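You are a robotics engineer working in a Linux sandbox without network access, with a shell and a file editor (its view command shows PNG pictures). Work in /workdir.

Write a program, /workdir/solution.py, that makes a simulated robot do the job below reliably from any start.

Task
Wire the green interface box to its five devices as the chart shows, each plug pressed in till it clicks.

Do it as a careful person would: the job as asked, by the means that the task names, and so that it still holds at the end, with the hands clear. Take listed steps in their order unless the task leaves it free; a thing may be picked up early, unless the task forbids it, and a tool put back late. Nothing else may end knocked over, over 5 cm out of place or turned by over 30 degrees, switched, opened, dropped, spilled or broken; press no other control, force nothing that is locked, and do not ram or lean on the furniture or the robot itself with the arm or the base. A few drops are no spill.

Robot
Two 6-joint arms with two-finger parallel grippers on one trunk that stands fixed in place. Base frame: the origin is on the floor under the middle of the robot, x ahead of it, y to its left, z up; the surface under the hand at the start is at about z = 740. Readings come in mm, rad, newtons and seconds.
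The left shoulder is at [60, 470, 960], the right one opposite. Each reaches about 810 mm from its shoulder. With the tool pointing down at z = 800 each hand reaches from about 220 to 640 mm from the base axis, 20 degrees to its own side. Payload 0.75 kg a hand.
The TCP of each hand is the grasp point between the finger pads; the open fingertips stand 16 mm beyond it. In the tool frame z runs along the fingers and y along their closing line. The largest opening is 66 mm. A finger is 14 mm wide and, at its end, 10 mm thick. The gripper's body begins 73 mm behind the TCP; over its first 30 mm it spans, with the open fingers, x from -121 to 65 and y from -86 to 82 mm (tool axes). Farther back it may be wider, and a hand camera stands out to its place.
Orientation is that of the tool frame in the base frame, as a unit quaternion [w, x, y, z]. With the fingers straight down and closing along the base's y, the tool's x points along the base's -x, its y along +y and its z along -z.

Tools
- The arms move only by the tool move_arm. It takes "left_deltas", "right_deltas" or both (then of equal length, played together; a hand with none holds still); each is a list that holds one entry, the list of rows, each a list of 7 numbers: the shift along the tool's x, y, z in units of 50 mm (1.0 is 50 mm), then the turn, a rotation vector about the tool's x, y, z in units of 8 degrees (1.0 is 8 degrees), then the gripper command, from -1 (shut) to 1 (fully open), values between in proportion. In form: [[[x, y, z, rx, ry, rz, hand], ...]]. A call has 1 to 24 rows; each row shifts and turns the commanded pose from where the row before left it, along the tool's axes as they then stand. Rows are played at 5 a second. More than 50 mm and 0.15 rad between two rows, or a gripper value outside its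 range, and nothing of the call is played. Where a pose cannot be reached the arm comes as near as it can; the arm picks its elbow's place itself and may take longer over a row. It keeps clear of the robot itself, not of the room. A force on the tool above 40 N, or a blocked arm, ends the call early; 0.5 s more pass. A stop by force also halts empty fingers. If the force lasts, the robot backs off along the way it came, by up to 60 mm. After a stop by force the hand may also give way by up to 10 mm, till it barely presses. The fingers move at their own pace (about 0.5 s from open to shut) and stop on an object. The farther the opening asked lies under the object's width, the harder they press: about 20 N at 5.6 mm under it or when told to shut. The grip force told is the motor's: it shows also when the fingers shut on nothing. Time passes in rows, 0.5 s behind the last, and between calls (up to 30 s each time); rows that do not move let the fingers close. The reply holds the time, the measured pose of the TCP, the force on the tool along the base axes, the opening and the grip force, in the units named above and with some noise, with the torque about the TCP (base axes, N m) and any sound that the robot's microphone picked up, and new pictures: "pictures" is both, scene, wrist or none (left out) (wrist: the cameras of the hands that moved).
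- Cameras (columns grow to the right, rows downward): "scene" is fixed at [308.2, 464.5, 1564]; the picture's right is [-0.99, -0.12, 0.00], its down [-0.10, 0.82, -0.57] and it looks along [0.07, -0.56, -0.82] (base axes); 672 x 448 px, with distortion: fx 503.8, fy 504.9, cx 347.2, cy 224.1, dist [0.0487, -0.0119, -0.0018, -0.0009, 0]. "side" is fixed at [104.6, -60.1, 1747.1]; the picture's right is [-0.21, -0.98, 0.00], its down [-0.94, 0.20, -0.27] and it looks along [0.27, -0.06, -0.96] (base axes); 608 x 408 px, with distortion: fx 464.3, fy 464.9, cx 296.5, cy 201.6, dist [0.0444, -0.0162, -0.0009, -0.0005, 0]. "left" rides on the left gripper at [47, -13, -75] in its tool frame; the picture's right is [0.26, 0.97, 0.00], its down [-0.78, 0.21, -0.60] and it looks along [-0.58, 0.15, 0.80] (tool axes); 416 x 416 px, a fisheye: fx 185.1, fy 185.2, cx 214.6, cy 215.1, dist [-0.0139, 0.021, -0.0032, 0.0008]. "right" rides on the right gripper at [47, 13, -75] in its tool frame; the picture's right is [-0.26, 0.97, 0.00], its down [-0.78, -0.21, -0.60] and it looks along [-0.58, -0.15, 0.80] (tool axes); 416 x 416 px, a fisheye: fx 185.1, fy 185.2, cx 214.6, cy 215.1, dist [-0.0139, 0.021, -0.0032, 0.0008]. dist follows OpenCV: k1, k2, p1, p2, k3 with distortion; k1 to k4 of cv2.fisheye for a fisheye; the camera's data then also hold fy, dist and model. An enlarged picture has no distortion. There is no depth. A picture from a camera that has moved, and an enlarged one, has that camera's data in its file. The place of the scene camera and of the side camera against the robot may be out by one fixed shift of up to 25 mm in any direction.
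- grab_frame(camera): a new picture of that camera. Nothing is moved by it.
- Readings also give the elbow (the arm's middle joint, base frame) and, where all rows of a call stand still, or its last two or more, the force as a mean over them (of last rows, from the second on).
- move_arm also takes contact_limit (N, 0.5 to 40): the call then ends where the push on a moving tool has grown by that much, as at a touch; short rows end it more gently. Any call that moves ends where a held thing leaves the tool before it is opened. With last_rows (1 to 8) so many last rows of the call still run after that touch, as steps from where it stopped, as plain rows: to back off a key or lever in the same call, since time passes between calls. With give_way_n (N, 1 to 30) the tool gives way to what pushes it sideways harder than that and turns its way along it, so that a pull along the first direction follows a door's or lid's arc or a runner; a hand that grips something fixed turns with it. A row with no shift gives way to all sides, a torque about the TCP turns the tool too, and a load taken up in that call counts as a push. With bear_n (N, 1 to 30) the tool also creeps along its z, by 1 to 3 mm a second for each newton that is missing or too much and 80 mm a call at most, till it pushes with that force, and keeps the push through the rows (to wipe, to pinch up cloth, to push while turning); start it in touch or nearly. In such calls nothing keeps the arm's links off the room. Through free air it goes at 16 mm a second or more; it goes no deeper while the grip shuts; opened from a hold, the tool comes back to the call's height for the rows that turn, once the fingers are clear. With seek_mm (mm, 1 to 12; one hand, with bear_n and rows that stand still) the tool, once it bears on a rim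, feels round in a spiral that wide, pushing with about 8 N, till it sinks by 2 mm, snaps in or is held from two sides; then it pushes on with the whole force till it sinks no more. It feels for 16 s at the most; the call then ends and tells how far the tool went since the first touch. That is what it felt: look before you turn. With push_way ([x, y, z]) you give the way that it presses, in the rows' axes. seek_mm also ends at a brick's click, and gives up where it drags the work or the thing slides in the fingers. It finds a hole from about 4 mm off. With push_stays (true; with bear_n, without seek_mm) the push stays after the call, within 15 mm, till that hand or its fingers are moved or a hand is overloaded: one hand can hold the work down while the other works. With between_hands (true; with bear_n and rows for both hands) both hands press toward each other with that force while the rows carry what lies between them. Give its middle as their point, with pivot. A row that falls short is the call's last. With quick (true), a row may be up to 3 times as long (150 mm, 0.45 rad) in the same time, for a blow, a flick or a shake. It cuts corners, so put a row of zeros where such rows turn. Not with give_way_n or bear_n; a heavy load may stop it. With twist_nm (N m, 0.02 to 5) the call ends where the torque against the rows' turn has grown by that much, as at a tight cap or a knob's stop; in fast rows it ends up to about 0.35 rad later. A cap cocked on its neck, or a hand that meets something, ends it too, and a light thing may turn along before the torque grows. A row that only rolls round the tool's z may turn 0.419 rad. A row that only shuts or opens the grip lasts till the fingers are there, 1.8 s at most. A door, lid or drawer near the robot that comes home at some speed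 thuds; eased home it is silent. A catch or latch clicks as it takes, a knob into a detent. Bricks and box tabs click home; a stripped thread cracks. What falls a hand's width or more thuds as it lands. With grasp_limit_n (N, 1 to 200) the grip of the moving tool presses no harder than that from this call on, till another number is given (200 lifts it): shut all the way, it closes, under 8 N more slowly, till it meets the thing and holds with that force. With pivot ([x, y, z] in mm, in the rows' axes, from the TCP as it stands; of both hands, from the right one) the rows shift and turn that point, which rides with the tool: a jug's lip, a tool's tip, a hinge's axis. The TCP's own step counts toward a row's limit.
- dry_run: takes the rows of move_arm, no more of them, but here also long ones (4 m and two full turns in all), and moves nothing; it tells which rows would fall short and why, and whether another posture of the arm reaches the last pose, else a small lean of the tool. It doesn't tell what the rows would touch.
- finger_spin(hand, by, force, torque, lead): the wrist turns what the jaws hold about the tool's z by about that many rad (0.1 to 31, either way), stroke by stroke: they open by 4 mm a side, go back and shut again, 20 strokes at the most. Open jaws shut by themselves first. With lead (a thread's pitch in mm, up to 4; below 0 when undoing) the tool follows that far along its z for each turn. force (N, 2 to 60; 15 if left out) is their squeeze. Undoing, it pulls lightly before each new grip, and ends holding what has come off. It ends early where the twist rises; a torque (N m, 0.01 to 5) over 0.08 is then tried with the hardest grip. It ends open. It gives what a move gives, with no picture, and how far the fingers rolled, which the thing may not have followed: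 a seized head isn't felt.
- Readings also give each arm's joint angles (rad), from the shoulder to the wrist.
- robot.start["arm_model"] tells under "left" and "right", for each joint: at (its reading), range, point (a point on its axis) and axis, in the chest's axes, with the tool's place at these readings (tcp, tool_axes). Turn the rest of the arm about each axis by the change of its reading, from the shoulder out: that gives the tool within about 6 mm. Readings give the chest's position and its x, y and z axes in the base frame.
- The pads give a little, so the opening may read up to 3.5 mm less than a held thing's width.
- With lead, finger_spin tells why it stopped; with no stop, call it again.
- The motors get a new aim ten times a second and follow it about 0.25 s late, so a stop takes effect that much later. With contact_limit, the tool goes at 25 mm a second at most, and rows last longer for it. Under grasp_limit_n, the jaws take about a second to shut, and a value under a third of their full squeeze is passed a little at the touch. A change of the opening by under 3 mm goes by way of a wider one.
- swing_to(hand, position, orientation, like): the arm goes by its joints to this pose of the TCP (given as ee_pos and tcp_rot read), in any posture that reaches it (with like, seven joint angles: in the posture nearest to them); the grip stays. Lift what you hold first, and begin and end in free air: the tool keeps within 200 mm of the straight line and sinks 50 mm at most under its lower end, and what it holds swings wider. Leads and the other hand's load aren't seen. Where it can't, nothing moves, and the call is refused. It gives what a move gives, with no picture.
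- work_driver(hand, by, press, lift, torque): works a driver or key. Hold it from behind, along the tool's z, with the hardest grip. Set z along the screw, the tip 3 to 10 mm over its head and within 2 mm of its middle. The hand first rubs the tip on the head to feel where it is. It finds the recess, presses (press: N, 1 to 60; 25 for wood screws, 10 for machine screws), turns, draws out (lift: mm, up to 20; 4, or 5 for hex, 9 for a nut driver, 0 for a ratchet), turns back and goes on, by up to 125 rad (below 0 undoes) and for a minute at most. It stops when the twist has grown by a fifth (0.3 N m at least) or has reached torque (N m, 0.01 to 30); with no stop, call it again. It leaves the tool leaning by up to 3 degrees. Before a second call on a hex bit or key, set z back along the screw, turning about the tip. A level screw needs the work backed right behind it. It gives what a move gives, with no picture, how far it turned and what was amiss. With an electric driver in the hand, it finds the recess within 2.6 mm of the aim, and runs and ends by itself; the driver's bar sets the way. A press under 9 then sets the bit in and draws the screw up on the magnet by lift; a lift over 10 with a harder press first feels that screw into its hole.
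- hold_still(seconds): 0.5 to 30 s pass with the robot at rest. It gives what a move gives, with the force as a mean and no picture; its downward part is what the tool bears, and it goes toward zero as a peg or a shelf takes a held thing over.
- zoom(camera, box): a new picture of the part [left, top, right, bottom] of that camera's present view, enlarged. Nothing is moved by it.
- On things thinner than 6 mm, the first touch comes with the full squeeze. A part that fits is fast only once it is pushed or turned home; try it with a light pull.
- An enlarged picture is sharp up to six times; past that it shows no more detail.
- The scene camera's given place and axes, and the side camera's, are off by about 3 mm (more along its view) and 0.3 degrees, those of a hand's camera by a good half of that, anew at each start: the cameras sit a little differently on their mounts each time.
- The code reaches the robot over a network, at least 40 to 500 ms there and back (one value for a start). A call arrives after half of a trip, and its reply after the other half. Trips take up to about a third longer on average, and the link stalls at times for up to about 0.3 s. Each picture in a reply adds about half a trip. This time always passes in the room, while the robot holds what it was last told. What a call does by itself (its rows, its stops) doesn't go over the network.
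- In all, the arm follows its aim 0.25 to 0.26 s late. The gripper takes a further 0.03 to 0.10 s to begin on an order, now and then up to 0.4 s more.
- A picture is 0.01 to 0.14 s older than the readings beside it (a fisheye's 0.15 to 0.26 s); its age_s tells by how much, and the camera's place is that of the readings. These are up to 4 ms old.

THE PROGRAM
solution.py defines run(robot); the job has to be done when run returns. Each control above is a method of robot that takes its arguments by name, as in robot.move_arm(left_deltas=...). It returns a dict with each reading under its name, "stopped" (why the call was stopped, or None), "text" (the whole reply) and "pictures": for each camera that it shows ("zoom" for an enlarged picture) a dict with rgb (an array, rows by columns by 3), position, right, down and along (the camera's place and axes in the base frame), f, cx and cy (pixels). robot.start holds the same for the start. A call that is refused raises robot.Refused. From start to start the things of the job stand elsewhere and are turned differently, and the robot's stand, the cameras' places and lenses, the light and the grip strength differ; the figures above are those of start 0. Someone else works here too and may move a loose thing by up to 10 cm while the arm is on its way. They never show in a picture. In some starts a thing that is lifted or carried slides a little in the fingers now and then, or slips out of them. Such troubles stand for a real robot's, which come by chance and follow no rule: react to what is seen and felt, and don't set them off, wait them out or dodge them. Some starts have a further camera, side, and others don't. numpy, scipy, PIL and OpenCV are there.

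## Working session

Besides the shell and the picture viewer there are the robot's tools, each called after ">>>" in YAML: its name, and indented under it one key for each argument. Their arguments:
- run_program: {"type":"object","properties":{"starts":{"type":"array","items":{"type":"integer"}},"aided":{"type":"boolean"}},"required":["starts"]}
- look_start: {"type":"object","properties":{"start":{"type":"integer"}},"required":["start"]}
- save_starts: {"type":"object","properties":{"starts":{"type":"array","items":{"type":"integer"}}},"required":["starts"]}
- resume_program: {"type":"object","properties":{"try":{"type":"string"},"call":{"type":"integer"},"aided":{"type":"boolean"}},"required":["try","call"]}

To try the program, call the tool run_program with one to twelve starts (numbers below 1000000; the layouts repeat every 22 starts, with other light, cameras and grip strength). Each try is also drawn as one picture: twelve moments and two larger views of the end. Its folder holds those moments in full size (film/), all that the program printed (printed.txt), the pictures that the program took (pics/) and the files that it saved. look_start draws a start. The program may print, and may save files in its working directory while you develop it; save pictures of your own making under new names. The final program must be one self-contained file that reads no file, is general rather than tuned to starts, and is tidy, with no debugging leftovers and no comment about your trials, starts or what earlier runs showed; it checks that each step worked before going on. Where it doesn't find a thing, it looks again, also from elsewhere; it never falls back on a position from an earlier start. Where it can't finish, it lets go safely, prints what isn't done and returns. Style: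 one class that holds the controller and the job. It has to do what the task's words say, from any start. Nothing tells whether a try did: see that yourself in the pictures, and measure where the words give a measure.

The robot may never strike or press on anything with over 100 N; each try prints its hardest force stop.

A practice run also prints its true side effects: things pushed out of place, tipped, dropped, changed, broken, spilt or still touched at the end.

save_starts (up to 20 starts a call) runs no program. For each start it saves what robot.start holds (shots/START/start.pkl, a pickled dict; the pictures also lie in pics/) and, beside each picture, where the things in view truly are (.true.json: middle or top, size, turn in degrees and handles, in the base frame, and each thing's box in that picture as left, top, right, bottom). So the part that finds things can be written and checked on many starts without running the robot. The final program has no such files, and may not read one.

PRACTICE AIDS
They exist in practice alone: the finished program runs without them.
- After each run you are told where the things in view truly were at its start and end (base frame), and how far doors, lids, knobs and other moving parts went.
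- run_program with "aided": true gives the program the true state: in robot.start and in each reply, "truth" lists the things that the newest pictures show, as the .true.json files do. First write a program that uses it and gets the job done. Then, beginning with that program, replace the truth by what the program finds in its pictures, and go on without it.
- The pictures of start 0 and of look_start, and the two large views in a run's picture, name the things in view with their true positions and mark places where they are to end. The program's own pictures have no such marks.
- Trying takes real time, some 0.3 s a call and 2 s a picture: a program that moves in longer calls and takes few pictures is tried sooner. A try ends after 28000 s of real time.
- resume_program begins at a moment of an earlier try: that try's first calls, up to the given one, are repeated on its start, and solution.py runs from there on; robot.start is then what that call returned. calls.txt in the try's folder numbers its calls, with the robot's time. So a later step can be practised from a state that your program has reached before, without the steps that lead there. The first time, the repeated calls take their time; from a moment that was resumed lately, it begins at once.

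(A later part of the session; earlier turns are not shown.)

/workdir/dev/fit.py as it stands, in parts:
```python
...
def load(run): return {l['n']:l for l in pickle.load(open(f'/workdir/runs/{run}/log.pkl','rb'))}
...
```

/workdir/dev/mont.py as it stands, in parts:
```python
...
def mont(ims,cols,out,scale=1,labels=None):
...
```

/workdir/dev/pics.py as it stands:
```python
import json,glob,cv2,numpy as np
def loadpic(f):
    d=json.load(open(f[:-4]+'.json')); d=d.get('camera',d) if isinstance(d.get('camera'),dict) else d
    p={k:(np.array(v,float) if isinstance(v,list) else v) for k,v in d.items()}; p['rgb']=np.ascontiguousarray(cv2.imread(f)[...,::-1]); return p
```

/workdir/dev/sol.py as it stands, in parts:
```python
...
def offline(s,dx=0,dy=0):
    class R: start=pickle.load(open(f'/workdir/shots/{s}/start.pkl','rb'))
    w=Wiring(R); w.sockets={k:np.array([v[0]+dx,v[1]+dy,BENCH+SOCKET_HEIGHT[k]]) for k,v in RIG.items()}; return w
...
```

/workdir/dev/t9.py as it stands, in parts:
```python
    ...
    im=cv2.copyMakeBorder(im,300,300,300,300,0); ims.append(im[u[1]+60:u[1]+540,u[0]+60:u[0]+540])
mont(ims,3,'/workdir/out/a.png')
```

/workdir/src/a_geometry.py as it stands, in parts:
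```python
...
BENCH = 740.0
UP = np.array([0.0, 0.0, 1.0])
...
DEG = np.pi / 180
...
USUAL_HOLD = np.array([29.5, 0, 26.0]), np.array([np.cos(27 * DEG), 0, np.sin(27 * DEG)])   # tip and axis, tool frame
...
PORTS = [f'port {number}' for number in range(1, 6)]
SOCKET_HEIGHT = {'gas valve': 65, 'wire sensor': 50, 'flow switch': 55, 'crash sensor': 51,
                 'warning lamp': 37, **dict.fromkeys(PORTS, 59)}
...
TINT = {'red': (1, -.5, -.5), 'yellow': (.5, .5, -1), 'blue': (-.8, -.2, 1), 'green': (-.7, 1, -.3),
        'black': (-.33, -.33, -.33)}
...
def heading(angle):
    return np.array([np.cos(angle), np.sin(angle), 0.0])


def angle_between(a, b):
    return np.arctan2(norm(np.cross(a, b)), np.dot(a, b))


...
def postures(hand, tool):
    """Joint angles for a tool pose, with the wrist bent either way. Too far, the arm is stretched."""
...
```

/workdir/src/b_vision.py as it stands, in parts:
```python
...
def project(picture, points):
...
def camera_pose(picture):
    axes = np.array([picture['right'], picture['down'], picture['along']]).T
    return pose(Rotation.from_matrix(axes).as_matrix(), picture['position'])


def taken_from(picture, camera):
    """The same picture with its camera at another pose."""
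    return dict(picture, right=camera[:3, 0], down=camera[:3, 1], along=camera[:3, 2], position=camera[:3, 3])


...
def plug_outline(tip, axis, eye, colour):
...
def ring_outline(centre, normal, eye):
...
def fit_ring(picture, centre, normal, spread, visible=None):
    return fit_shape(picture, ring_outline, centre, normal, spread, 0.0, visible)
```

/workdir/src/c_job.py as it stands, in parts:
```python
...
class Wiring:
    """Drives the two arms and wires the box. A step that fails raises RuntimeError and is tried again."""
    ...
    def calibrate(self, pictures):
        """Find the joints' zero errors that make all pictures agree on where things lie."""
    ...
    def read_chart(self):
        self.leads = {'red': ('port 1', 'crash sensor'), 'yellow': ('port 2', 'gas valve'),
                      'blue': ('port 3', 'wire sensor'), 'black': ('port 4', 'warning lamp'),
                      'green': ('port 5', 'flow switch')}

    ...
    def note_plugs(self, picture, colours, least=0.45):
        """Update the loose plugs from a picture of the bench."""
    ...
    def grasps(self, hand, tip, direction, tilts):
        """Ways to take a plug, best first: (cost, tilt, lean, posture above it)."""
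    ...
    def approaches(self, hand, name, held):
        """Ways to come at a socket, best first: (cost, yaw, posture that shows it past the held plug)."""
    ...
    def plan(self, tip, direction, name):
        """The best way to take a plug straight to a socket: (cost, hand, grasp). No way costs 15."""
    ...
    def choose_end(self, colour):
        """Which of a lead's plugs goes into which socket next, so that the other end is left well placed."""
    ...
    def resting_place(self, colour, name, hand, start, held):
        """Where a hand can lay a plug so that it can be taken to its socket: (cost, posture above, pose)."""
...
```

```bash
# ================= development wrapper =================
import pickle as _pk, time as _time, traceback as _tb, os as _os
np.set_printoptions(precision=1, suppress=True, linewidth=200)
_LOG = []; _N = [0, 0]; _OUT = open('dev.txt', 'w')
def say(*a): print(_N[0], *a, file=_OUT, flush=True)
def _wrap(name, show):
    f = globals()[name]
    def g(picture, *a, **k):
        r = f(picture, *a, **k); n = picture.get('n')
        args = [x for x in a if not callable(x)]
        _LOG.append((name, n, args, r, camera_pose(picture))); say('   ', name, f'#{n}', show(args, r)); return r
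    globals()[name] = g
_wrap('fit_plug', lambda a, r: f'q{r[2]:.2f} at {r[0]} d{r[0]-a[1]} turn {angle_between(r[1],a[2])/DEG:.1f} pitch {np.arcsin(r[1][2])/DEG:.0f}')
_wrap('fit_ring', lambda a, r: f'q{r[2]:.2f} at {r[0]} d{r[0]-a[0]} n{r[1][:2]/DEG}')
_wrap('find_socket_again', lambda a, r: f'{r[0]:.2f} d{r[1]-a[1][a[0]]}')
_wrap('find_plugs', lambda a, r: ' '.join(f'{c[:3]}{p[0]*100:.0f}({p[1][0]:.0f},{p[1][1]:.0f},{np.arctan2(p[2][1],p[2][0])/DEG:.0f})' for c in r for p in r[c]))
_wrap('find_sockets', lambda a, r: ' '.join(f'{k[0]+k[-1]}{v[0]*100:.0f}({v[1][0]:.0f},{v[1][1]:.0f})' for k, v in r.items()))
class Dev(Wiring):
    def call(self, control, **k):
        _N[0] += 1; r = super().call(control, **k)
        for p in r.get('pictures', {}).values(): p['n'] = _N[1]; _N[1] += 1
        h = k.get('hand') or next((h for h in SIDE if h + '_deltas' in k), None)
        if h:
            extra = [l for l in r['text'].split('\n') if not l.startswith(('left', 'right', 'chest', 'clock'))]
            say(control[:4], h[0], 'p', self.tool()[:3, 3], 'F', np.round(r[h + '_contact_force']).astype(int).tolist(), 'w', r[h + '_gripper_width'], r['stopped'] or '', *extra)
            _LOG.append(('move', _N[0], h, {a: b for a, b in r.items() if a.startswith(h) or a == 'clock'}, self.aim[h].copy()))
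        return r
    def steer(self, goal, **k):
        hand = self.hand; q = self.joints(hand); t = posture_near(hand, goal, q); way = self.way[hand].copy()
        super().steer(goal, **k); q1 = self.joints(hand); tip = self.held[0] if self.held else np.zeros(3)
        miss = place(self.tool(), tip) - place(goal, tip)
        _LOG.append(('steer', _N[0], hand, q, t, q1, self.command(), k, way, miss)); say('      miss', miss)
    def gauge(self, colour, *a):
        r = super().gauge(colour, *a); ac, hh = self.tip_offset(*r); ax = self.tool()[:3, :3] @ self.held[1]
        say('      GAUGE across', ac[:2], f'h {hh:.1f} tilt', (np.cross(ax, -r[1]) / DEG)[:2], 'held', self.held[0], f'{np.arctan2(self.held[1][2], self.held[1][0])/DEG:.1f}'); return r
    def calibrate(self, p):
        r = super().calibrate(p); say('ZERO', self.zero['left'] / DEG, self.zero['right'] / DEG); return r
    def connect(self, colour):
        _pk.dump({k: v for k, v in self.__dict__.items() if k != 'robot'}, open(f'state_{_N[0]}.pkl', 'wb')); _pk.dump(_LOG, open('log.pkl', 'wb'))
        say('CONNECT', colour, f"t={self.state['clock']:.0f}")
        try: return super().connect(colour)
        except RuntimeError as e: say('SETBACK', e); raise
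    def pick(self, hand, colour, plug, grasp):
        say('PICK', hand, colour, plug[1][:2], f'{np.arctan2(plug[2][1], plug[2][0])/DEG:.0f}', 'cost %.1f tilt %.0f lean %.0f' % (grasp[0], grasp[1] / DEG, grasp[2] / DEG), grasp[3]); super().pick(hand, colour, plug, grasp)
        say('PICKED', self.held[0], f'{np.arctan2(self.held[1][2], self.held[1][0])/DEG:.1f}', 'w', self.width())
    def press(self, *a):
        r = super().press(*a); say('PRESSED', r); return r
    def lay_down(self, *a):
        say('LAY', *a); super().lay_down(*a)
    def insert(self, colour, name):
        say('INSERT', self.hand, colour, name); super().insert(colour, name)
        say('SEATED', name, 'bias', self.bias[self.hand][-1:])
def run(robot):
    t0 = _time.time()
    if RESUME:
        w = Dev(robot); w.__dict__.update(_pk.load(open(f'/workdir/runs/{RESUME[0]}/state_{RESUME[1]}.pkl', 'rb'))); _N[0] = RESUME[1]
    else: w = Dev(robot)
    try:
        if not RESUME: w.prepare()
        w.wire()
    except Exception as e:
        say('CRASH', _tb.format_exc()); print('FAILED', repr(e)[:150])
    finally:
        _pk.dump(_LOG, open('log.pkl', 'wb')); print(len(w.plugged), 'plugged; setbacks', sum(w.setbacks.values()), f'real {_time.time()-t0:.0f}s')
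E
./build.sh dev && python3 -m pyflakes solution.py 2>/dev/null | head
```

```text
(no output)
```

```bash
cd /workdir/dev; cat > t17.py <<'E'
from sol import *
w=offline(6); w.read_chart(); w.front=261
pics=[]
for f in ('003_left','010_left','005_right','012_right'):
    h=f[4:]; p=loadpic(f'/workdir/runs/013_start6/pics/{f}.png'); T=camera_pose(p)@inv(w.mount[h]); q=max(postures(h,T),key=lambda q:-abs(q[3])); pics.append(dict(p,hand=h,joints=q))
t0=time.time(); pics=w.calibrate(pics); print({h:z/DEG for h,z in w.zero.items()},time.time()-t0)
for p in pics: w.note_plugs(p,list(TINT))
for c in w.loose: print(c,[(round(p[0],2),p[1][:2],p[2][:2]) for p in w.loose[c]])
t0=time.time()
for c in w.loose:
    plug,name=w.choose_end(c); print(c,plug[1],name,w.plan(*plug[1:],name)[:2])
print(time.time()-t0); w.plugged={'port 1':'red'}; w.loose['red']=[]
g=w.grasps('right',np.array([440,-200,747.]),heading(-2),(27,18,9,0,-9))[0]; print(g)
r=w.resting_place('red','crash sensor','right',g[-1],USUAL_HOLD); print(r,time.time()-t0)
E
python3 t17.py
```

```text
{'left': array([ 0. ,  0.1,  0.2, -1. ,  1.5, -0.5]), 'right': array([-0. , -0.2, -0.2, -1.5, -0.6, -4.6])} 2.739323616027832
red [(np.float64(0.78), array([401.5, 290.2]), array([0., 1.])), (np.float64(0.75), array([ 422.5, -267.6]), array([-0., -1.]))]
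yellow [(np.float64(0.81), array([365.5, 240.7]), array([0., 1.])), (np.float64(0.74), array([ 374.5, -318.6]), array([-0., -1.]))]
blue [(np.float64(0.79), array([442. , 237.2]), array([0., 1.])), (np.float64(0.73), array([ 454. , -323.4]), array([-0., -1.]))]
green [(np.float64(0.75), array([265. , 263.2]), array([0., 1.])), (np.float64(0.65), array([ 275.5, -290.1]), array([-0., -1.]))]
black [(np.float64(0.77), array([338.5, 315.7]), array([0., 1.])), (np.float64(0.58), array([ 355. , -240.6]), array([-0., -1.]))]
red [401.5 290.2 747.4] port 1 (np.float64(2.0620475529977966), 'left')
yellow [ 374.5 -318.6  747.4] port 2 (np.float64(2.5316942436430794), 'right')
blue [ 454.  -323.4  747.4] port 3 (np.float64(2.267155023571296), 'right')
green [ 275.5 -290.1  747.4] port 5 (np.float64(1.9762557602994812), 'right')
black [338.5 315.7 747.4] port 4 (np.float64(3.3813320305115306), 'left')
2.2198803424835205
(np.float64(1.413716694115407), np.float64(0.0), 0, array([ 0.7,  0.6,  1.4,  0. ,  1.2, -0.5]))
(np.float64(3.8890701135401806), array([0.9, 0.6, 1.5, 0.2, 1.5, 0.3]), array([[  -0.7,   -0.6,   -0.4,  265.2],
       [  -0.5,    0.8,   -0.3, -137.2],
       [   0.5,    0. ,   -0.9,  757.1],
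       [   0. ,    0. ,    0. ,    1. ]])) 3.888413429260254
```

>>> run_program:
  starts: [6,4]

```text
start 6: the program ran to its end; ended at 957 s after 839 calls; force stops 0; side effects: none; picture: runs/016_start6/film.png
truly, at the start (base frame, mm): yellow lead middle [369.0, -36.0, 743.0]; yellow plug middle [369.0, 224.0, 747.0], turned 180.0 degrees; yellow plug middle [369.0, -296.0, 747.0], turned 1.0 degrees; blue lead middle [447.0, -40.0, 743.0]; blue plug middle [447.0, 220.0, 747.0], turned 2.0 degrees; blue plug middle [447.0, -300.0, 747.0], turned 2.0 degrees; green lead middle [269.0, -12.0, 743.0]; green plug middle [269.0, 248.0, 747.0], turned 180.0 degrees; green plug middle [269.0, -271.0, 747.0], turned 2.0 degrees; red lead middle [410.0, 13.0, 743.0]; red plug middle [405.0, 273.0, 747.0], turned 179.0 degrees; red plug middle [416.0, -246.0, 747.0], turned 1.0 degrees; black lead middle [344.0, 38.0, 743.0]; black plug middle [343.0, 298.0, 747.0], turned -180.0 degrees; black plug middle [347.0, -221.0, 747.0], turned 0.0 degrees
truly, at the end (base frame, mm): yellow lead middle [556.0, 161.0, 851.0]; yellow plug middle [543.0, 342.0, 819.0], turned 2.0 degrees; yellow plug middle [553.0, 14.0, 814.0], turned -163.0 degrees; blue lead middle [551.0, 124.0, 807.0]; blue plug middle [545.0, 256.0, 804.0], turned -12.0 degrees; blue plug middle [554.0, -30.0, 814.0], turned -166.0 degrees; green lead middle [555.0, 35.0, 930.0]; green plug middle [543.0, 168.0, 809.0], turned 60.0 degrees; green plug middle [553.0, -118.0, 814.0], turned -161.0 degrees; red lead middle [560.0, -102.0, 922.0]; red plug middle [554.0, 58.0, 814.0], turned -1.0 degrees; red plug middle [544.0, -255.0, 805.0], turned 133.0 degrees;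 black lead middle [462.0, -208.0, 787.0]; black plug middle [554.0, -74.0, 814.0], turned -21.0 degrees; black plug middle [311.0, -297.0, 748.0], turned 179.0 degrees; thumb nut middle [359.0, 615.0, 749.0], turned -90.0 degrees
9 plugged; setbacks 15 real 1789s

start 4: the program ran to its end; ended at 331 s after 233 calls; force stops 0; side effects: if yellow lead a is still touched; picture: runs/016_start4/film.png
truly, at the start (base frame, mm): yellow lead middle [359.0, -153.0, 743.0]; yellow plug middle [354.0, 106.0, 747.0], turned -179.0 degrees; yellow plug middle [365.0, -412.0, 747.0], turned 3.0 degrees; blue lead middle [445.0, -66.0, 743.0]; blue plug middle [440.0, 194.0, 747.0], turned 2.0 degrees; blue plug middle [448.0, -325.0, 747.0], turned 2.0 degrees; green lead middle [277.0, -31.0, 743.0]; green plug middle [259.0, 228.0, 747.0], turned -176.0 degrees; green plug middle [296.0, -290.0, 747.0], turned 6.0 degrees; red lead middle [389.0, 9.0, 743.0]; red plug middle [394.0, 268.0, 747.0], turned 173.0 degrees; red plug middle [385.0, -251.0, 747.0], turned -1.0 degrees; black lead middle [339.0, 56.0, 743.0]; black plug middle [347.0, 315.0, 747.0], turned 179.0 degrees; black plug middle [334.0, -204.0, 747.0], turned -1.0 degrees; wiring chart middle [719.0, -127.0, 873.0], turned -89.0 degrees
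truly, at the end (base frame, mm): yellow lead middle [532.0, 180.0, 836.0]; yellow plug middle [525.0, 338.0, 888.0], turned 18.0 degrees; yellow plug middle [450.0, -31.0, 748.0], turned 160.0 degrees; blue lead middle [549.0, 125.0, 808.0]; blue plug middle [543.0, 255.0, 804.0], turned -5.0 degrees; blue plug middle [554.0, -30.0, 814.0], turned -160.0 degrees; green lead middle [277.0, -31.0, 743.0]; green plug middle [259.0, 228.0, 747.0], turned -176.0 degrees; green plug middle [296.0, -290.0, 747.0], turned 6.0 degrees; red lead middle [556.0, -102.0, 923.0]; red plug middle [554.0, 58.0, 814.0], turned -5.0 degrees; red plug middle [543.0, -254.0, 805.0], turned 137.0 degrees; black lead middle [343.0, 56.0, 744.0]; black plug middle [350.0, 316.0, 748.0], turned -179.0 degrees; black plug middle [336.0, -203.0, 748.0], turned -3.0 degrees; yellow wire guide middle [519.0, 564.0, 764.0], turned -90.0 degrees
FAILED RuntimeError('there is no place to lay the yellow plug')
4 plugged; setbacks 1 real 506s
```

```bash
cd /workdir; cat > dev/s.py <<'E'
import sys,glob,re
for d in sorted(sum((glob.glob(f'/workdir/runs/{a}*') for a in sys.argv[1:]),[])):
    print('==',d.split('/')[-1]); line=''; g=None; pre=None
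    for l in open(d+'/dev.txt'):
        t=re.sub(r' +',' ',l.strip()).split(' ',2)
        if len(t)<2: continue
        k=t[1]; rest=t[2] if len(t)>2 else ''
        if k=='ZERO': print(k,rest)
        elif k=='CONNECT':
            if line: print(line)
            line=f'{t[0]} {rest.split()[0]}'
        elif k=='PICK':
            m=re.match(r'(\w+) \w+ \[(.*?)\] (\S+) cost (\S+) tilt (\S+) lean (\S+)',rest); line+=f' {m[1][0]}({",".join(str(round(float(v))) for v in m[2].split())},{m[3]})'+(f't{m[5]}' if m[5]!='27' else '')+(f'l{m[6]}' if m[6]!='0' else '')
        elif k=='PICKED':
            m=re.match(r'\[(.*?)\] (\S+) w (\S+)',rest); v=[round(float(x)) for x in m[1].split()]; line+=f' hold{v[0]},{v[2]},{round(float(m[2]))}'+(f' w{m[3]}' if not 13.2<float(m[3])<14.4 else '')
        elif k=='INSERT': line+=' >'+rest.split(' ',2)[2]+' '
        elif k=='PRESSED': line+='+' if rest=='True' else 'x'
        elif k=='SETBACK': line+=' !'+rest.replace('the ','').replace('plug ','')[:60]
        elif k=='LAY': line+=' LAY'
        elif k in('CRASH','NOTE'): line+=' '+k+' '+(rest[:100] if k=='NOTE' else '')
    print(line)
E
python3 dev/s.py 016
```

```text
== 016_start4
ZERO [ 0.2 0.5 -0.5 -0.1 -1.7 0.6] [ 0. 0.3 -0.3 -3.5 1.2 -0.6]
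18 blue r(448,-360,-90) hold30,24,28 >port 3 +
64 blue l(415,290,120)l-8 hold31,26,28 >wire sensor +
117 red l(406,294,90) hold30,25,29 >port 1 +
165 red r(361,-268,-128)t21l8 hold32,25,22 >crash sensor +
211 yellow l(362,129,90)t21 hold30,24,23 w13.2 >gas valve  !gas valve is not seen clearly LAY CRASH 
== 016_start6
ZERO [-0.5 0.2 -0.4 -2.1 2.6 -0.4] [ 0.6 0. -0.2 -2.1 -0.3 -4.5]
18 blue r(445,-322,-90) hold28,28,29 >port 3 +
58 blue l(412,292,120)l-8 hold32,35,29 w13.2 >wire sensor +
107 red l(402,301,90) hold31,26,30 >port 1 +
151 red r(385,-290,-120)t21 hold32,25,23 >crash sensor +
198 yellow r(367,-319,-90) hold30,29,29 >port 2 +
242 yellow l(355,283,90) hold31,29,28 >gas valve +
289 black l(338,326,90) hold30,25,30 >port 4 x+
359 black r(438,-505,-98) hold28,30,30 >warning lamp  !swing_to was refused: it found no way there; nothing moved LAY
388 black r(274,-374,-165) !black is no longer where it was seen
397 black r(493,-519,-83)t21 hold29,25,24 >warning lamp  !swing_to was refused: it found no way there; nothing moved LAY
423 black r(346,-418,-142)t21 hold31,24,23 >warning lamp  !swing_to was refused: it found no way there; nothing moved LAY
451 green r(272,-294,-90) hold30,28,28 >port 5 +
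499 green l(459,332,98) !green is not in fingers
519 green l(457,334,98) !green is not in fingers
540 green l(462,340,98)t21 !left arm was stopped: stopped in row 3 (left hand): held thi
559 green l(466,342,98)l-8 hold31,28,29 >flow switch +
607 black r(374,-361,-83) hold29,29,30 >warning lamp  !swing_to was refused: it found no way there; nothing moved LAY
636 black r(299,-322,-105) hold28,28,30 >warning lamp  !warning lamp is not seen clearly LAY
667 black r(306,-320,-98) hold29,29,30 >warning lamp  !warning lamp is not seen clearly LAY
698 black r(366,-318,-98) hold29,29,30 >warning lamp  !swing_to was refused: it found no way there; nothing moved LAY
726 black r(370,-315,-98) hold30,29,30 >warning lamp  !swing_to was refused: it found no way there; nothing moved LAY
754 black r(369,-314,-98) hold28,28,31 >warning lamp  !swing_to was refused: it found no way there; nothing moved LAY
782 black r(367,-314,-98) hold29,29,30 >warning lamp  !swing_to was refused: it found no way there; nothing moved LAY
810 black r(370,-314,-98) hold30,30,30 >warning lamp  !swing_to was refused: it found no way there; nothing moved LAY
```

View /workdir/runs/016_start6/film.png

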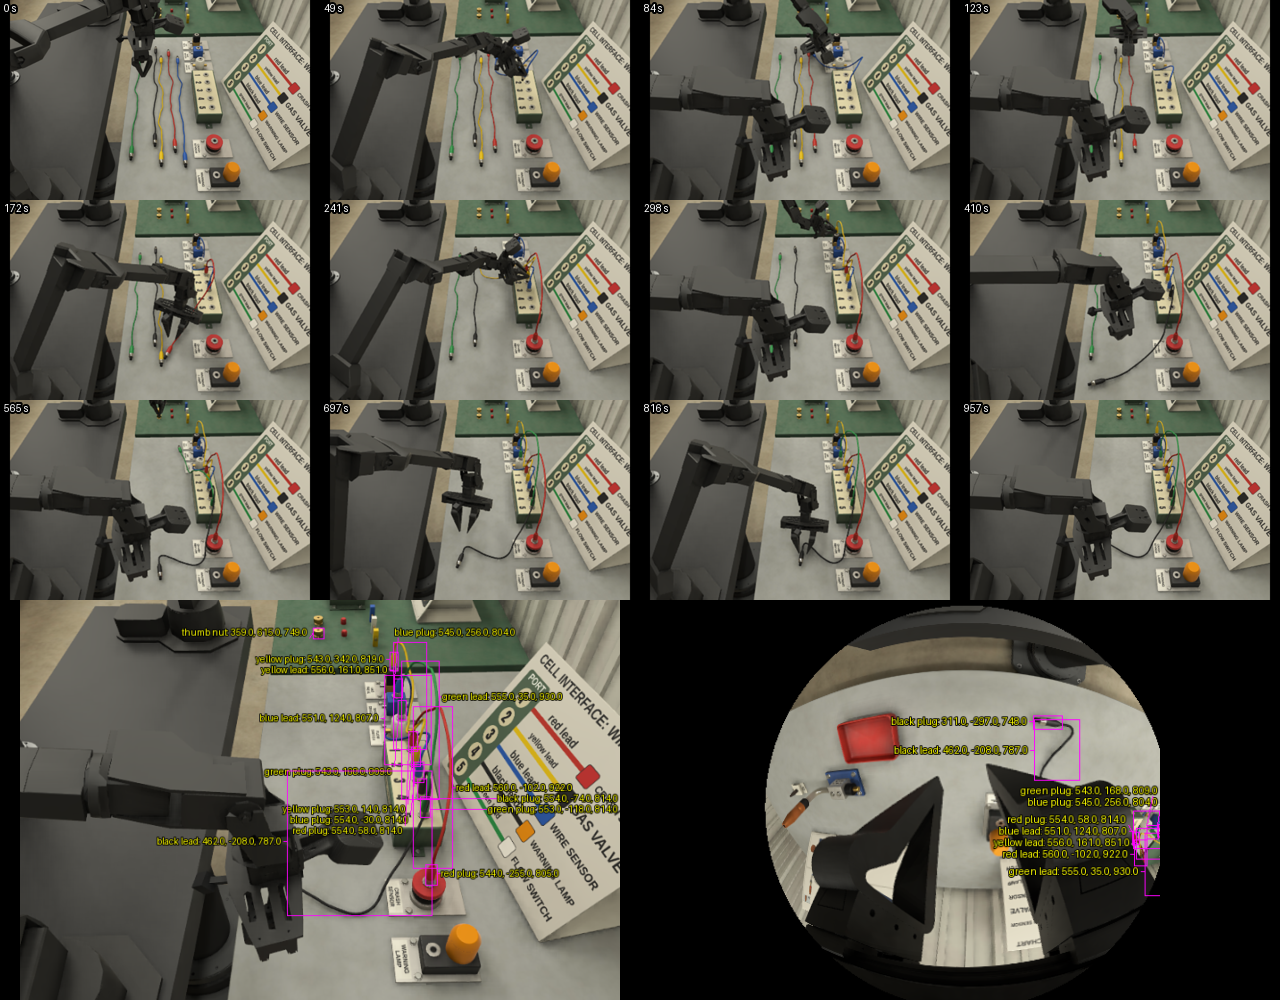

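```bash
cd /workdir; f=runs/016_start6/dev.txt; awk '$1>=373 && $1<=380' $f | cut -c1-150; echo; awk '$1>=503 && $1<=516' $f | grep -v miss | cut -c1-150; echo; awk '$1>=550 && $1<=556' $f | grep -v miss| cut -c1-220; echo; grep -B4 "lamp is not seen" $f | cut -c1-140;  grep -B4 "valve is not seen" runs/016_start4/dev.txt | cut -c1-140
```

```text
373 move r p [ 445.1 -471.8  756.2] F [-8, 2, 15] w 13.8 
374 move r p [ 445.  -474.4  794.2] F [6, 2, -6] w 13.5 
374       miss [-0.2 -2.6 -2.1]
375     fit_plug #130 q0.77 at [ 437.7 -513.1  781.7] d[ 0.9 -0.1  0.6] turn 0.6 pitch -3
376 move r p [ 444.7 -475.2  864.8] F [0, 0, -6] w 13.5 
376       miss [-0.5 -0.8  0.7]
376 PICKED [28.5 -0.9 29.6] 30.4 w 13.5
376 INSERT right black warning lamp
377 swin r p [ 475.6 -313.4  832.2] F [9, 2, -4] w 13.5 
378 swin r p [ 528.4 -272.2  875.1] F [9, 3, -4] w 13.5 
379 SETBACK swing_to was refused: it found no way there; nothing moved
380 move r p [ 528.6 -272.   875.5] F [2, 0, -1] w 13.5 

503 swin l p [466.5 250.1 846.7] F [-10, 7, 1] w 27.6 
504 move l p [467.  249.8 846.6] F [-9, 8, 1] w 23.7 
505     find_plugs #163 gre88(456,335,98)
506     fit_plug #164 q0.79 at [455.7 332.9 746.5] d[-0.3 -2.4 -0.8] turn 3.4 pitch -3
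507 move l p [467.8 269.9 807.9] F [0, -2, 3] w 23.7 
508     fit_plug #165 q0.82 at [455.5 333.8 746.1] d[-0.2  0.9 -0.4] turn 0.4 pitch -3
509 move l p [466.  282.9 781.1] F [3, -4, 8] w 23.7 
510     fit_plug #166 q0.84 at [455.3 334.2 746. ] d[-0.2  0.4 -0.2] turn 0.1 pitch -3
511 move l p [466.4 287.3 769.6] F [1, -5, 16] w 23.7 
512 move l p [467.3 287.9 768. ] F [2, -8, 26] w 23.7 
513 move l p [466.6 287.7 768.3] F [-5, -3, 27] w 0.1 
514 move l p [460.9 303.2 791.6] F [3, -3, -6] w 0.1 
515 SETBACK the green plug is not in the fingers
516 move l p [461.1 303.1 791.7] F [-3, 2, -2] w 0.1 

550     fit_plug #179 q0.88 at [459.1 341.8 746.7] d[-0.1  1.5 -0.9] turn 0.2 pitch -3
551 move l p [464.6 297.4 778. ] F [-1, 0, 4] w 24.1 
552     fit_plug #180 q0.87 at [458.1 341.7 746.8] d[-0.9 -0.1  0.1] turn 0.1 pitch -3
553 move l p [467.7 297.9 770. ] F [1, -4, 10] w 24.1 
554 move l p [468.  297.  766.9] F [-4, -2, 20] w 24.1 
555 move l p [467.9 295.1 769.8] F [-4, 1, 4] w 0.0 stopped in row 3 (left hand): the held thing left the tool; the commanded pose is now the measured one stopped in row 3 (left hand): the held thing left the tool; the c
555 SETBACK the left arm was stopped: stopped in row 3 (left hand): the held thing left the tool; the commanded pose is now the measured one
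556 move l p [467.7 294.3 770.7] F [-3, 2, 2] w 0.0 

654 swin r p [ 452.9 -344.2  870.1] F [3, 2, 1] w 13.9 
655 swin r p [ 503.5 -348.1  880.6] F [4, 4, 0] w 13.9 
656     find_socket_again #209 0.18 d[47. 18.  0.]
657     fit_ring #210 q0.09 at [ 580.9 -347.5  775. ] d[ 0.2 -3.5 -2. ] n[0.1 0.1]
657 SETBACK warning lamp is not seen clearly
--
685 swin r p [ 454.1 -341.7  872.1] F [1, 2, 2] w 13.7 
686 swin r p [ 503.6 -347.7  881.4] F [3, 4, 1] w 13.7 
687     find_socket_again #217 0.20 d[47. 18.  0.]
688     fit_ring #218 q0.10 at [ 583.  -348.7  773.2] d[ 2.2 -4.6 -3.8] n[ 0.3 -0. ]
688 SETBACK warning lamp is not seen clearly
228 swin l p [513.6 264.  887.7] F [8, -7, -3] w 13.2 
229 swin l p [523.  327.1 902.8] F [8, -6, -3] w 13.2 
230     find_socket_again #78 0.42 d[0. 6. 0.]
231     fit_ring #79 q0.18 at [548.3 339.8 804. ] d[-6.4 -3.  -1. ] n[ 0.9 -0.9]
231 SETBACK gas valve is not seen clearly
--
    point, normal = self.locate(name)
                    ~~~~~~~~~~~^^^^^^
  File "solution.py", line 983, in locate
    raise RuntimeError(f'{name} is not seen clearly')
RuntimeError: gas valve is not seen clearly
```

```bash
cd /workdir/dev; cat > sol.py <<'E'
exec(''.join(open('/workdir/src/'+f).read() for f in ('a_geometry.py','b_vision.py','c_job.py')))
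import pickle,json,glob,time
np.set_printoptions(precision=1,suppress=True,linewidth=200)
RIG={'gas valve':(544,343),'wire sensor':(544,256),'flow switch':(544,170),**{f'port {i+1}':(554,58-44*i) for i in range(5)},'crash sensor':(546,-252),'warning lamp':(532,-360)}
def offline(s,dx=0,dy=0):
    class R: start=pickle.load(open(f'/workdir/shots/{s}/start.pkl','rb'))
    w=Wiring(R); w.sockets={k:np.array([v[0]+dx,v[1]+dy,BENCH+SOCKET_HEIGHT[k]]) for k,v in RIG.items()}; return w
from pics import loadpic
from mont import mont
class Run:
    def __init__(s,pre):
        s.dir=sorted(glob.glob(f'/workdir/runs/{pre}')+glob.glob(f'/workdir/runs/{pre}_*'))[0]; s.files=[f for f in sorted(glob.glob(s.dir+'/pics/*.png'),key=lambda f:int(f.split('/')[-1].split('_')[0])) if '/000_' not in f]
        s.log=pickle.load(open(s.dir+'/log.pkl','rb'))
    def state(s,n):
        w=offline(0); w.__dict__.update(pickle.load(open(f'{s.dir}/state_{n}.pkl','rb'))); return w
    def pic(s,n):
        p=loadpic(s.files[n]); C=[l[4] for l in s.log if l[0][:2]=='fi' and l[1]==n and len(l)>4]
        return taken_from(p,C[-1]) if C else p
    def show(s,n,marks=True,scale=1):
        p=s.pic(n); im=cv2.resize(p['rgb'][...,::-1],None,fx=scale,fy=scale,interpolation=cv2.INTER_CUBIC)
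        for l in s.log:
            if marks and l[1]==n and l[0] in('fit_plug','fit_ring'):
                P=(plug_outline(*l[3][:2],p['position'],l[2][0]) if l[0]=='fit_plug' else ring_outline(*l[3][:2],p['position']))[0]
                for u in project(p,P): cv2.circle(im,tuple(int(v) for v in ((u+.5)*scale-.5)*16),14,(255,0,255) if l[0]=='fit_ring' else (0,255,255),-1,cv2.LINE_AA,4)
        return im
E
cat mont.py; cat > v.py <<'E'
# v.py cols size marks run n1 n2 ... [run n ...]
from sol import *; import sys
ims=[];lab=[]
for a in sys.argv[4:]:
    if '_' in a: r=Run(a.replace('_','_start')); continue
    im=r.show(int(a),int(sys.argv[3]),1); k=int(sys.argv[2])/im.shape[1]; ims.append(r.show(int(a),int(sys.argv[3]),k)); lab.append(a)
mont(ims,int(sys.argv[1]),'/workdir/out/a.png',1,lab)
E
python3 v.py 3 416 1 016_6 163 166 209 016_4 78 79 016_6 180
```

```text
import cv2,numpy as np,sys
def mont(ims,cols,out,scale=1,labels=None):
    ims=[cv2.imread(i) if isinstance(i,str) else i for i in ims]
    ims=[cv2.resize(i,None,fx=scale,fy=scale,interpolation=cv2.INTER_CUBIC if scale>1 else cv2.INTER_AREA) if scale!=1 else i.copy() for i in ims]
    h=max(i.shape[0] for i in ims);w=max(i.shape[1] for i in ims)
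    rows=(len(ims)+cols-1)//cols
    M=np.zeros((rows*h,cols*w,3),np.uint8)
    for k,i in enumerate(ims):
        if labels: cv2.putText(i,str(labels[k]),(4,16),0,0.55,(255,0,255),2)
        M[k//cols*h:k//cols*h+i.shape[0],k%cols*w:k%cols*w+i.shape[1]]=i
    cv2.imwrite(out,M)
if __name__=='__main__':
    import os
    mont(sys.argv[4:],int(sys.argv[2]),sys.argv[1],float(sys.argv[3]),[os.path.basename(s)[:-4] for s in sys.argv[4:]])
```

View /workdir/out/a.png

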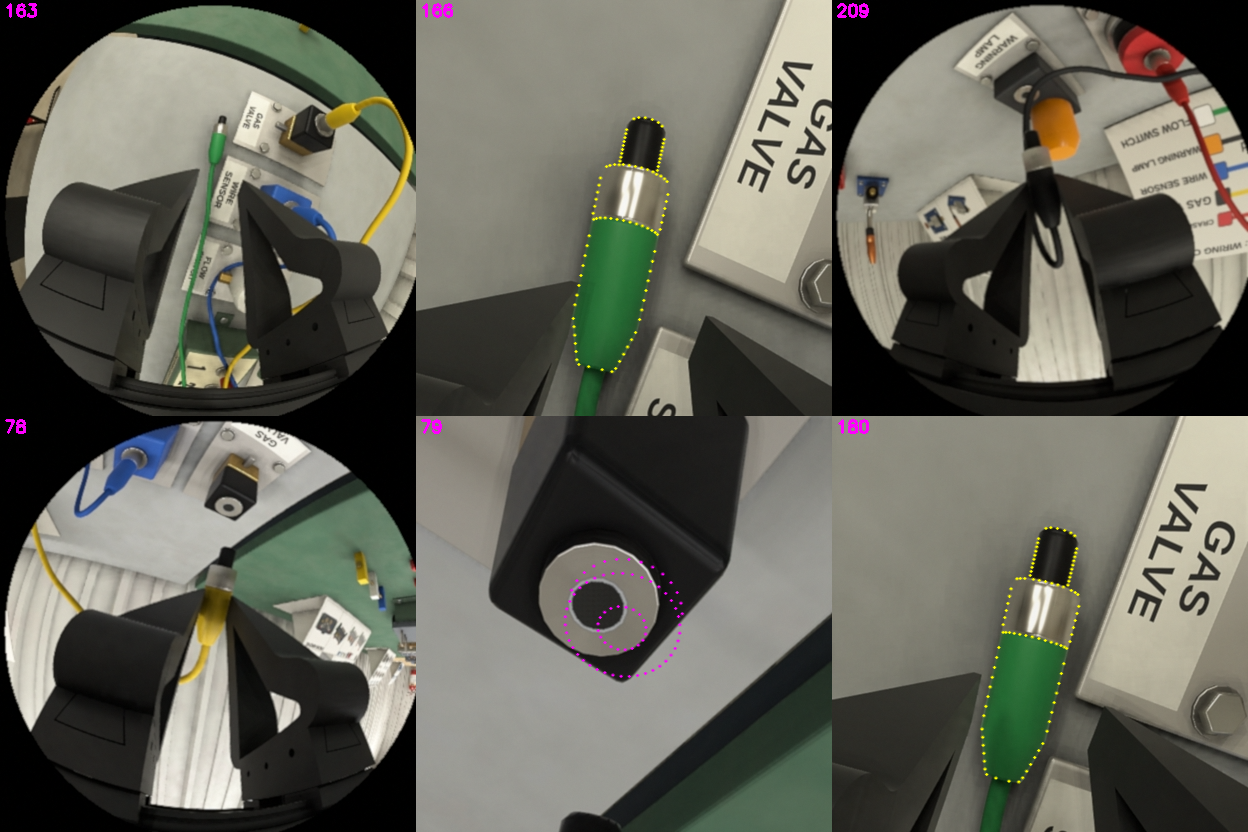

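```bash
cd /workdir/dev; cat > t18.py <<'E'
from sol import *
r=Run('016_start4'); a,b=r.pic(78),r.pic(79)
print(a['position'],b['position'],a['age_s'],b['age_s'],angle_between(a['along'],b['along'])/DEG)
l=[l for l in r.log if l[0]=='find_socket_again' and l[1]==78][0]; print(l[2][1],l[3],project(a,l[3][1]))
for sp in ((2,6,1.5,1.5),(6,6,1.5,1.5)): print(fit_ring(b,l[3][1],UP,sp))
P=fit_ring(b,l[3][1],UP,(6,6,1.5,1.5))[0]; print(project(a,P))
r=Run('016_start6'); w=r.state(359); w.hand='right'
for l in r.log:
    if l[0]=='move' and l[1] in(376,377,378): print(l[3]['right_joint angles'])
for a in w.approaches('right','warning lamp',USUAL_HOLD)[:7]: print(round(a[0],2),round(a[1]/DEG),np.round(a[2],2).tolist())
for run in ('016_start4','016_start6'):
  r=Run(run)
  print([ (round(norm((b[3][0]-b[2][0])),1)) for a,b in zip(r.log,r.log[1:]) if a[0]=='find_socket_again'])
E
python3 t18.py; sed -n '228,232p' ../runs/016_start4/calls.txt
```

```text
[442.3 291.5 919.9] [442.3 291.5 919.9] 0.255 0.242 0.04799678431048665
{'gas valve': array([554.8, 336.7, 805. ])} (np.float32(0.41779518), array([554.8, 342.7, 805. ])) [233.1 101.7]
(array([548.3, 339.8, 804. ]), array([ 0., -0.,  1.]), 0.1831341730324764)
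(array([545.1, 332.8, 805.7]), array([-0., -0.,  1.]), 0.7023490223570829)
[228.5  91.2]
[0.194, 0.396, 0.0, 1.789, -0.422, 1.23, -0.833]
[0.281, 0.377, 0.0, 1.899, 0.295, 0.644, -0.916]
[0.374, 0.325, 0.0, 2.014, 0.929, 0.054, -0.913]
0.19 -16 [0.48, 0.24, 2.12, 1.73, -0.54, -1.19]
0.35 -24 [0.53, 0.29, 2.05, 1.86, -0.68, -1.19]
0.69 -24 [0.53, 0.29, 2.05, -1.28, 0.68, 1.95]
0.86 -8 [0.42, 0.21, 2.18, 1.57, -0.41, -1.17]
0.87 -16 [0.48, 0.24, 2.12, -1.41, 0.54, 1.95]
1.17 40 [-0.02, 0.23, 2.14, -1.7, -0.52, 1.19]
1.4 40 [-0.02, 0.23, 2.14, 1.44, 0.52, -1.95]
[np.float64(2.8), np.float64(1.0), np.float64(2.8), np.float64(0.9), np.float64(7.2)]
[np.float64(2.6), np.float64(2.1), np.float64(5.9), np.float64(1.5), np.float64(3.6), np.float64(2.1), np.float64(8.8), np.float64(1.3), np.float64(3.4), np.float64(4.0), np.float64(6.4)]
228 325.1 s swing_to
229 326.9 s swing_to
230 327.4 s grab_frame
231 328.1 s zoom
232 329.7 s move_arm
```

```bash
cd /workdir/dev; cat > t19.py <<'E'
from sol import *
r=Run('016_start6'); txt=open(r.dir+'/dev.txt').read().split('\n')
ins=[int(l.split()[0]) for l in txt if 'INSERT right black' in l]
mv={l[1]:l for l in r.log if l[0]=='move'}
for n in ins:
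    print(n,[np.delete(mv[k][3]['right_joint angles'],2)[3:].round(2).tolist() for k in range(n,n+5) if k in mv and all(j in mv for j in range(n,k))])
E
python3 t19.py
```

```text
376 [[-0.42, 1.23, -0.83], [0.3, 0.64, -0.92], [0.93, 0.05, -0.91]]
413 [[-0.4, 1.03, -1.27], [0.31, 0.52, -1.22]]
439 [[-0.09, 1.31, -0.22], [0.52, 0.69, -0.51], [1.11, 0.08, -0.78]]
624 [[-0.38, 1.22, -0.67], [0.33, 0.64, -0.82], [0.97, 0.05, -0.88]]
652 [[-0.18, 1.36, -0.3], [-0.52, 1.13, 0.47], [-0.87, 0.91, 1.24], [-1.23, 0.69, 2.02]]
683 [[-0.2, 1.34, -0.36], [-0.53, 1.12, 0.42], [-0.89, 0.9, 1.23], [-1.23, 0.68, 2.02]]
714 [[-0.26, 1.4, -0.5], [0.4, 0.76, -0.69], [1.09, 0.11, -0.91]]
742 [[-0.26, 1.38, -0.51], [0.4, 0.75, -0.7], [1.03, 0.1, -0.86]]
770 [[-0.26, 1.38, -0.51], [0.41, 0.75, -0.7], [1.07, 0.1, -0.89]]
798 [[-0.26, 1.37, -0.52], [0.41, 0.74, -0.71], [1.12, 0.1, -0.95]]
826 [[-0.26, 1.38, -0.5], [0.41, 0.75, -0.7], [1.06, 0.1, -0.88]]
```

```bash
cd /workdir/dev; ls ../runs/016_start4/film ../runs/016_start6/film; python3 - <<'E'
import cv2,glob
from mont import mont
fs=sorted(glob.glob('../runs/016_start4/film/*'))[1:]; print(cv2.imread(fs[0]).shape)
mont([cv2.imread(f)[0:448,190:560] for f in fs[:9]+fs[-1:]],5,'../out/a.png',0.85,[f.split('/')[-1][:-4] for f in fs[:9]+fs[-1:]])
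E
```

```text
../runs/016_start4/film:
00_0s.png
01_19s.png
02_55s.png
03_72s.png
04_89s.png
05_108s.png
06_138s.png
07_166s.png
08_198s.png
09_234s.png
10_292s.png
11_331s.png

../runs/016_start6/film:
00_0s.png
01_49s.png
02_84s.png
03_123s.png
04_172s.png
05_241s.png
06_298s.png
07_410s.png
08_565s.png
09_697s.png
10_816s.png
11_957s.png
(400, 640, 3)
```

View /workdir/out/a.png

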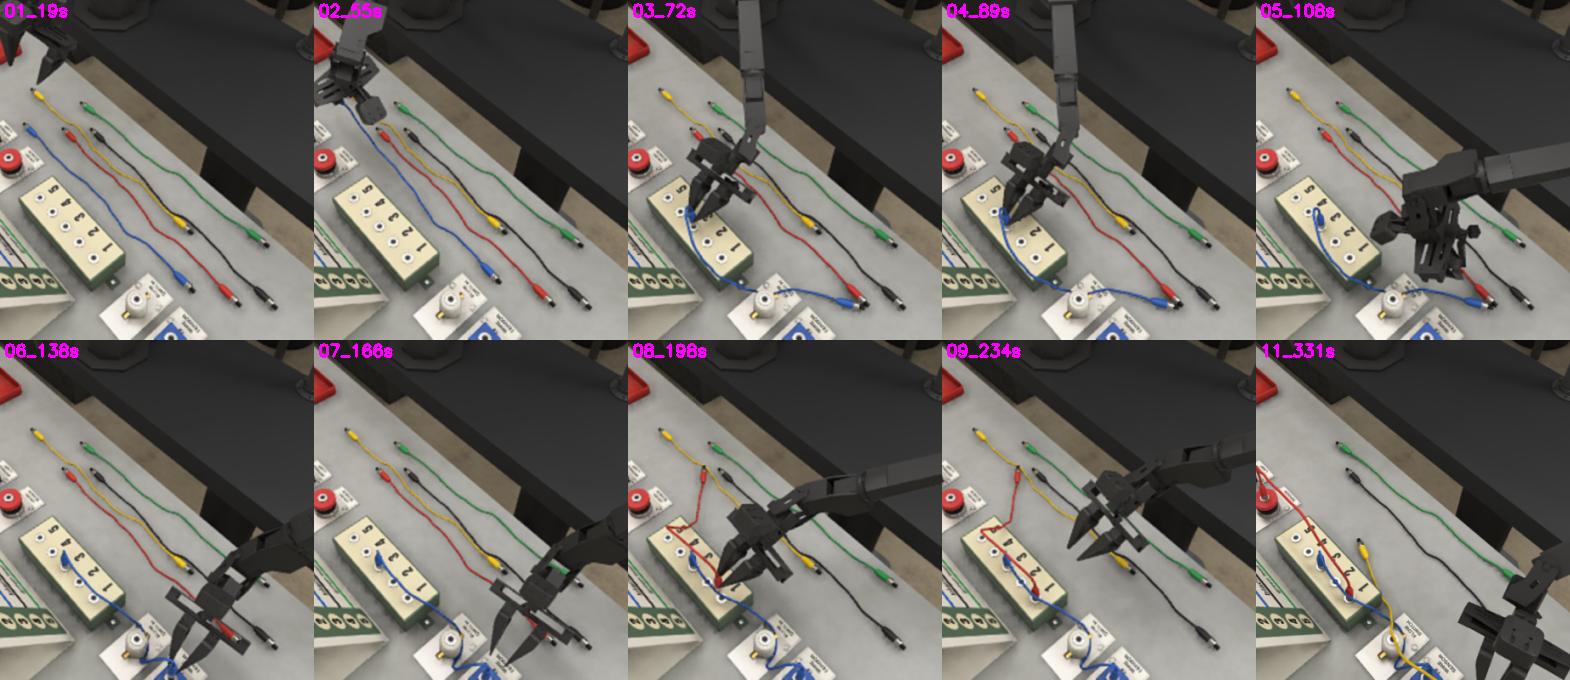

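```bash
cd /workdir/dev; cat > t20.py <<'E'
from sol import *; import sys
for run in sys.argv[1:]:
    r=Run(run); w=r.state(18)
    print(run,'map-rig',[(k[0]+k[-1],(w.sockets[k][:2]-RIG[k]).round().astype(int).tolist()) for k in RIG if k not in PORTS[1:4]])
    print('  seen-map',[(a[2][0][0]+a[2][0][-1],(b[3][0]-w.sockets[a[2][0]]).round().astype(int).tolist()) for a,b in zip(r.log,r.log[1:]) if a[0]=='find_socket_again' and b[3][2]>.3])
E
python3 t20.py 016_start4 016_start6; grep -h "GAUGE\|PRESSED" ../runs/016_start6/dev.txt | sed 's/ \+/ /g' | awk '{ if ($2=="PRESSED") print "  ",$3; else {match($0,/across \[[^]]*\] h [-0-9.]*/); printf "%s; ", substr($0,RSTART+7,RLENGTH-7)} }' | sed 's/\[ */[/g'
```

```text
016_start4 map-rig [('ge', [11, -6]), ('wr', [9, -7]), ('fh', [7, -10]), ('p1', [7, -9]), ('p5', [4, -11]), ('cr', [-2, -13]), ('wp', [1, -15])]
  seen-map [('p3', [-2, 0, 2]), ('wr', [-9, -2, 0]), ('p1', [-7, 2, 1]), ('cr', [0, 2, 0])]
016_start6 map-rig [('ge', [-7, 5]), ('wr', [-3, 4]), ('fh', [-1, 2]), ('p1', [3, 2]), ('p5', [1, 2]), ('cr', [-1, -2]), ('wp', [2, -2])]
  seen-map [('p3', [-1, -4, 1]), ('wr', [-4, 2, 1]), ('p1', [-6, 6, 3]), ('cr', [-3, -3, -1]), ('p2', [-1, -3, 1]), ('ge', [-3, 1, 1]), ('p4', [-1, 7, 5]), ('p5', [-1, -4, 0]), ('fh', [-5, 4, 2])]
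[-0.4 1. ] h 31.7; [0.4 0.8] h 13.7; [-0. -0.8] h 5.4; [0.9 -0.2] h -2.3; [1. -0.2] h -4.3; [1. 0.] h -9.2;    True
[1.6 -0.4] h 33.9; [2.5 -1.4] h 13.1; [-0.6 -1.4] h 8.2; [-1.8 0.1] h 3.8; [-0.2 -0.9] h 3.4; [1.2 -0.1] h -2.4; [1.1 0.1] h -4.5; [1.9 -0. ] h -10.3;    True
[-3. 0.2] h 32.9; [0.1 -0.7] h 14.1; [0.2 -1.3] h 5.8; [0.5 -1.4] h 5.0; [0.3 0.6] h 2.7; [0.6 -0.2] h -1.3; [0.4 -0.2] h -5.4; [0.4 -0.3] h -10.2;    True
[-0.9 3.8] h 30.9; [-1.2 1. ] h 11.8; [0.1 0.6] h 8.1; [0.9 2.2] h 6.7; [-0.7 0.5] h 3.2; [-0.5 -0.9] h -3.3; [-0.7 -0.5] h -4.4; [0.1 -1. ] h -8.3;    True
[1.1 1.5] h 31.1; [-1. 2.2] h 14.1; [-0.5 0.9] h 7.1; [-0. 1.1] h 3.8; [-0.4 -0.9] h 1.8; [1.6 0.6] h -2.0; [1.5 0.5] h -5.0; [2.1 0.3] h -9.4;    True
[-1.7 -1.6] h 32.4; [-0.7 -0.1] h 12.8; [-1.2 -1.9] h 6.3; [0.8 -0.3] h 5.7; [-0.8 -0.2] h -2.3; [-0.4 0. ] h -4.9; [1.2 0.8] h -10.3;    True
[2.6 -1. ] h 30.9; [-0.9 1.6] h 14.7; [-0.8 -1. ] h 6.4; [-1.7 -0.9] h 2.8; [1.5 -0.4] h 3.0; [0.8 0.8] h -0.5; [-1.9 -0.8] h -0.1; [-2.1 -0.8] h -0.6; [-1.9 -0.8] h -0.6;    False
[0.2 -1.1] h 31.5; [-1.3 0.3] h 18.2; [0. -2.9] h 8.5; [4.2 -0.4] h 4.7; [2.3 -0.6] h 1.9; [0. -2.1] h 14.1; [0.8 -1.6] h 13.0; [2.2 -0.5] h 5.4; [2.1 -0.1] h -0.5; [0.5 -0.8] h -6.8; [0.8 -1.1] h -8.0;    True
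[-2.5 6.5] h 32.7; [-0.5 3.8] h 14.1; [0.9 0.1] h 5.8; [1.1 -1.8] h 3.4; [-2.1 1.2] h 2.7; [-2.1 2.7] h 2.2; [0.3 1. ] h 1.5; [1.8 0.1] h -2.2; [1.9 0.6] h -4.5; [2.2 0.5] h -9.2;    True
[-1.4 -1.6] h 34.2; [-1.1 -2.1] h 13.4; [-1.2 -0.3] h 7.1; [-0.6 0. ] h 2.7; [-0.3 -0. ] h -3.7; [-0.5 -0.2] h -4.9; [-0.2 -0.3] h -10.6;    True
```

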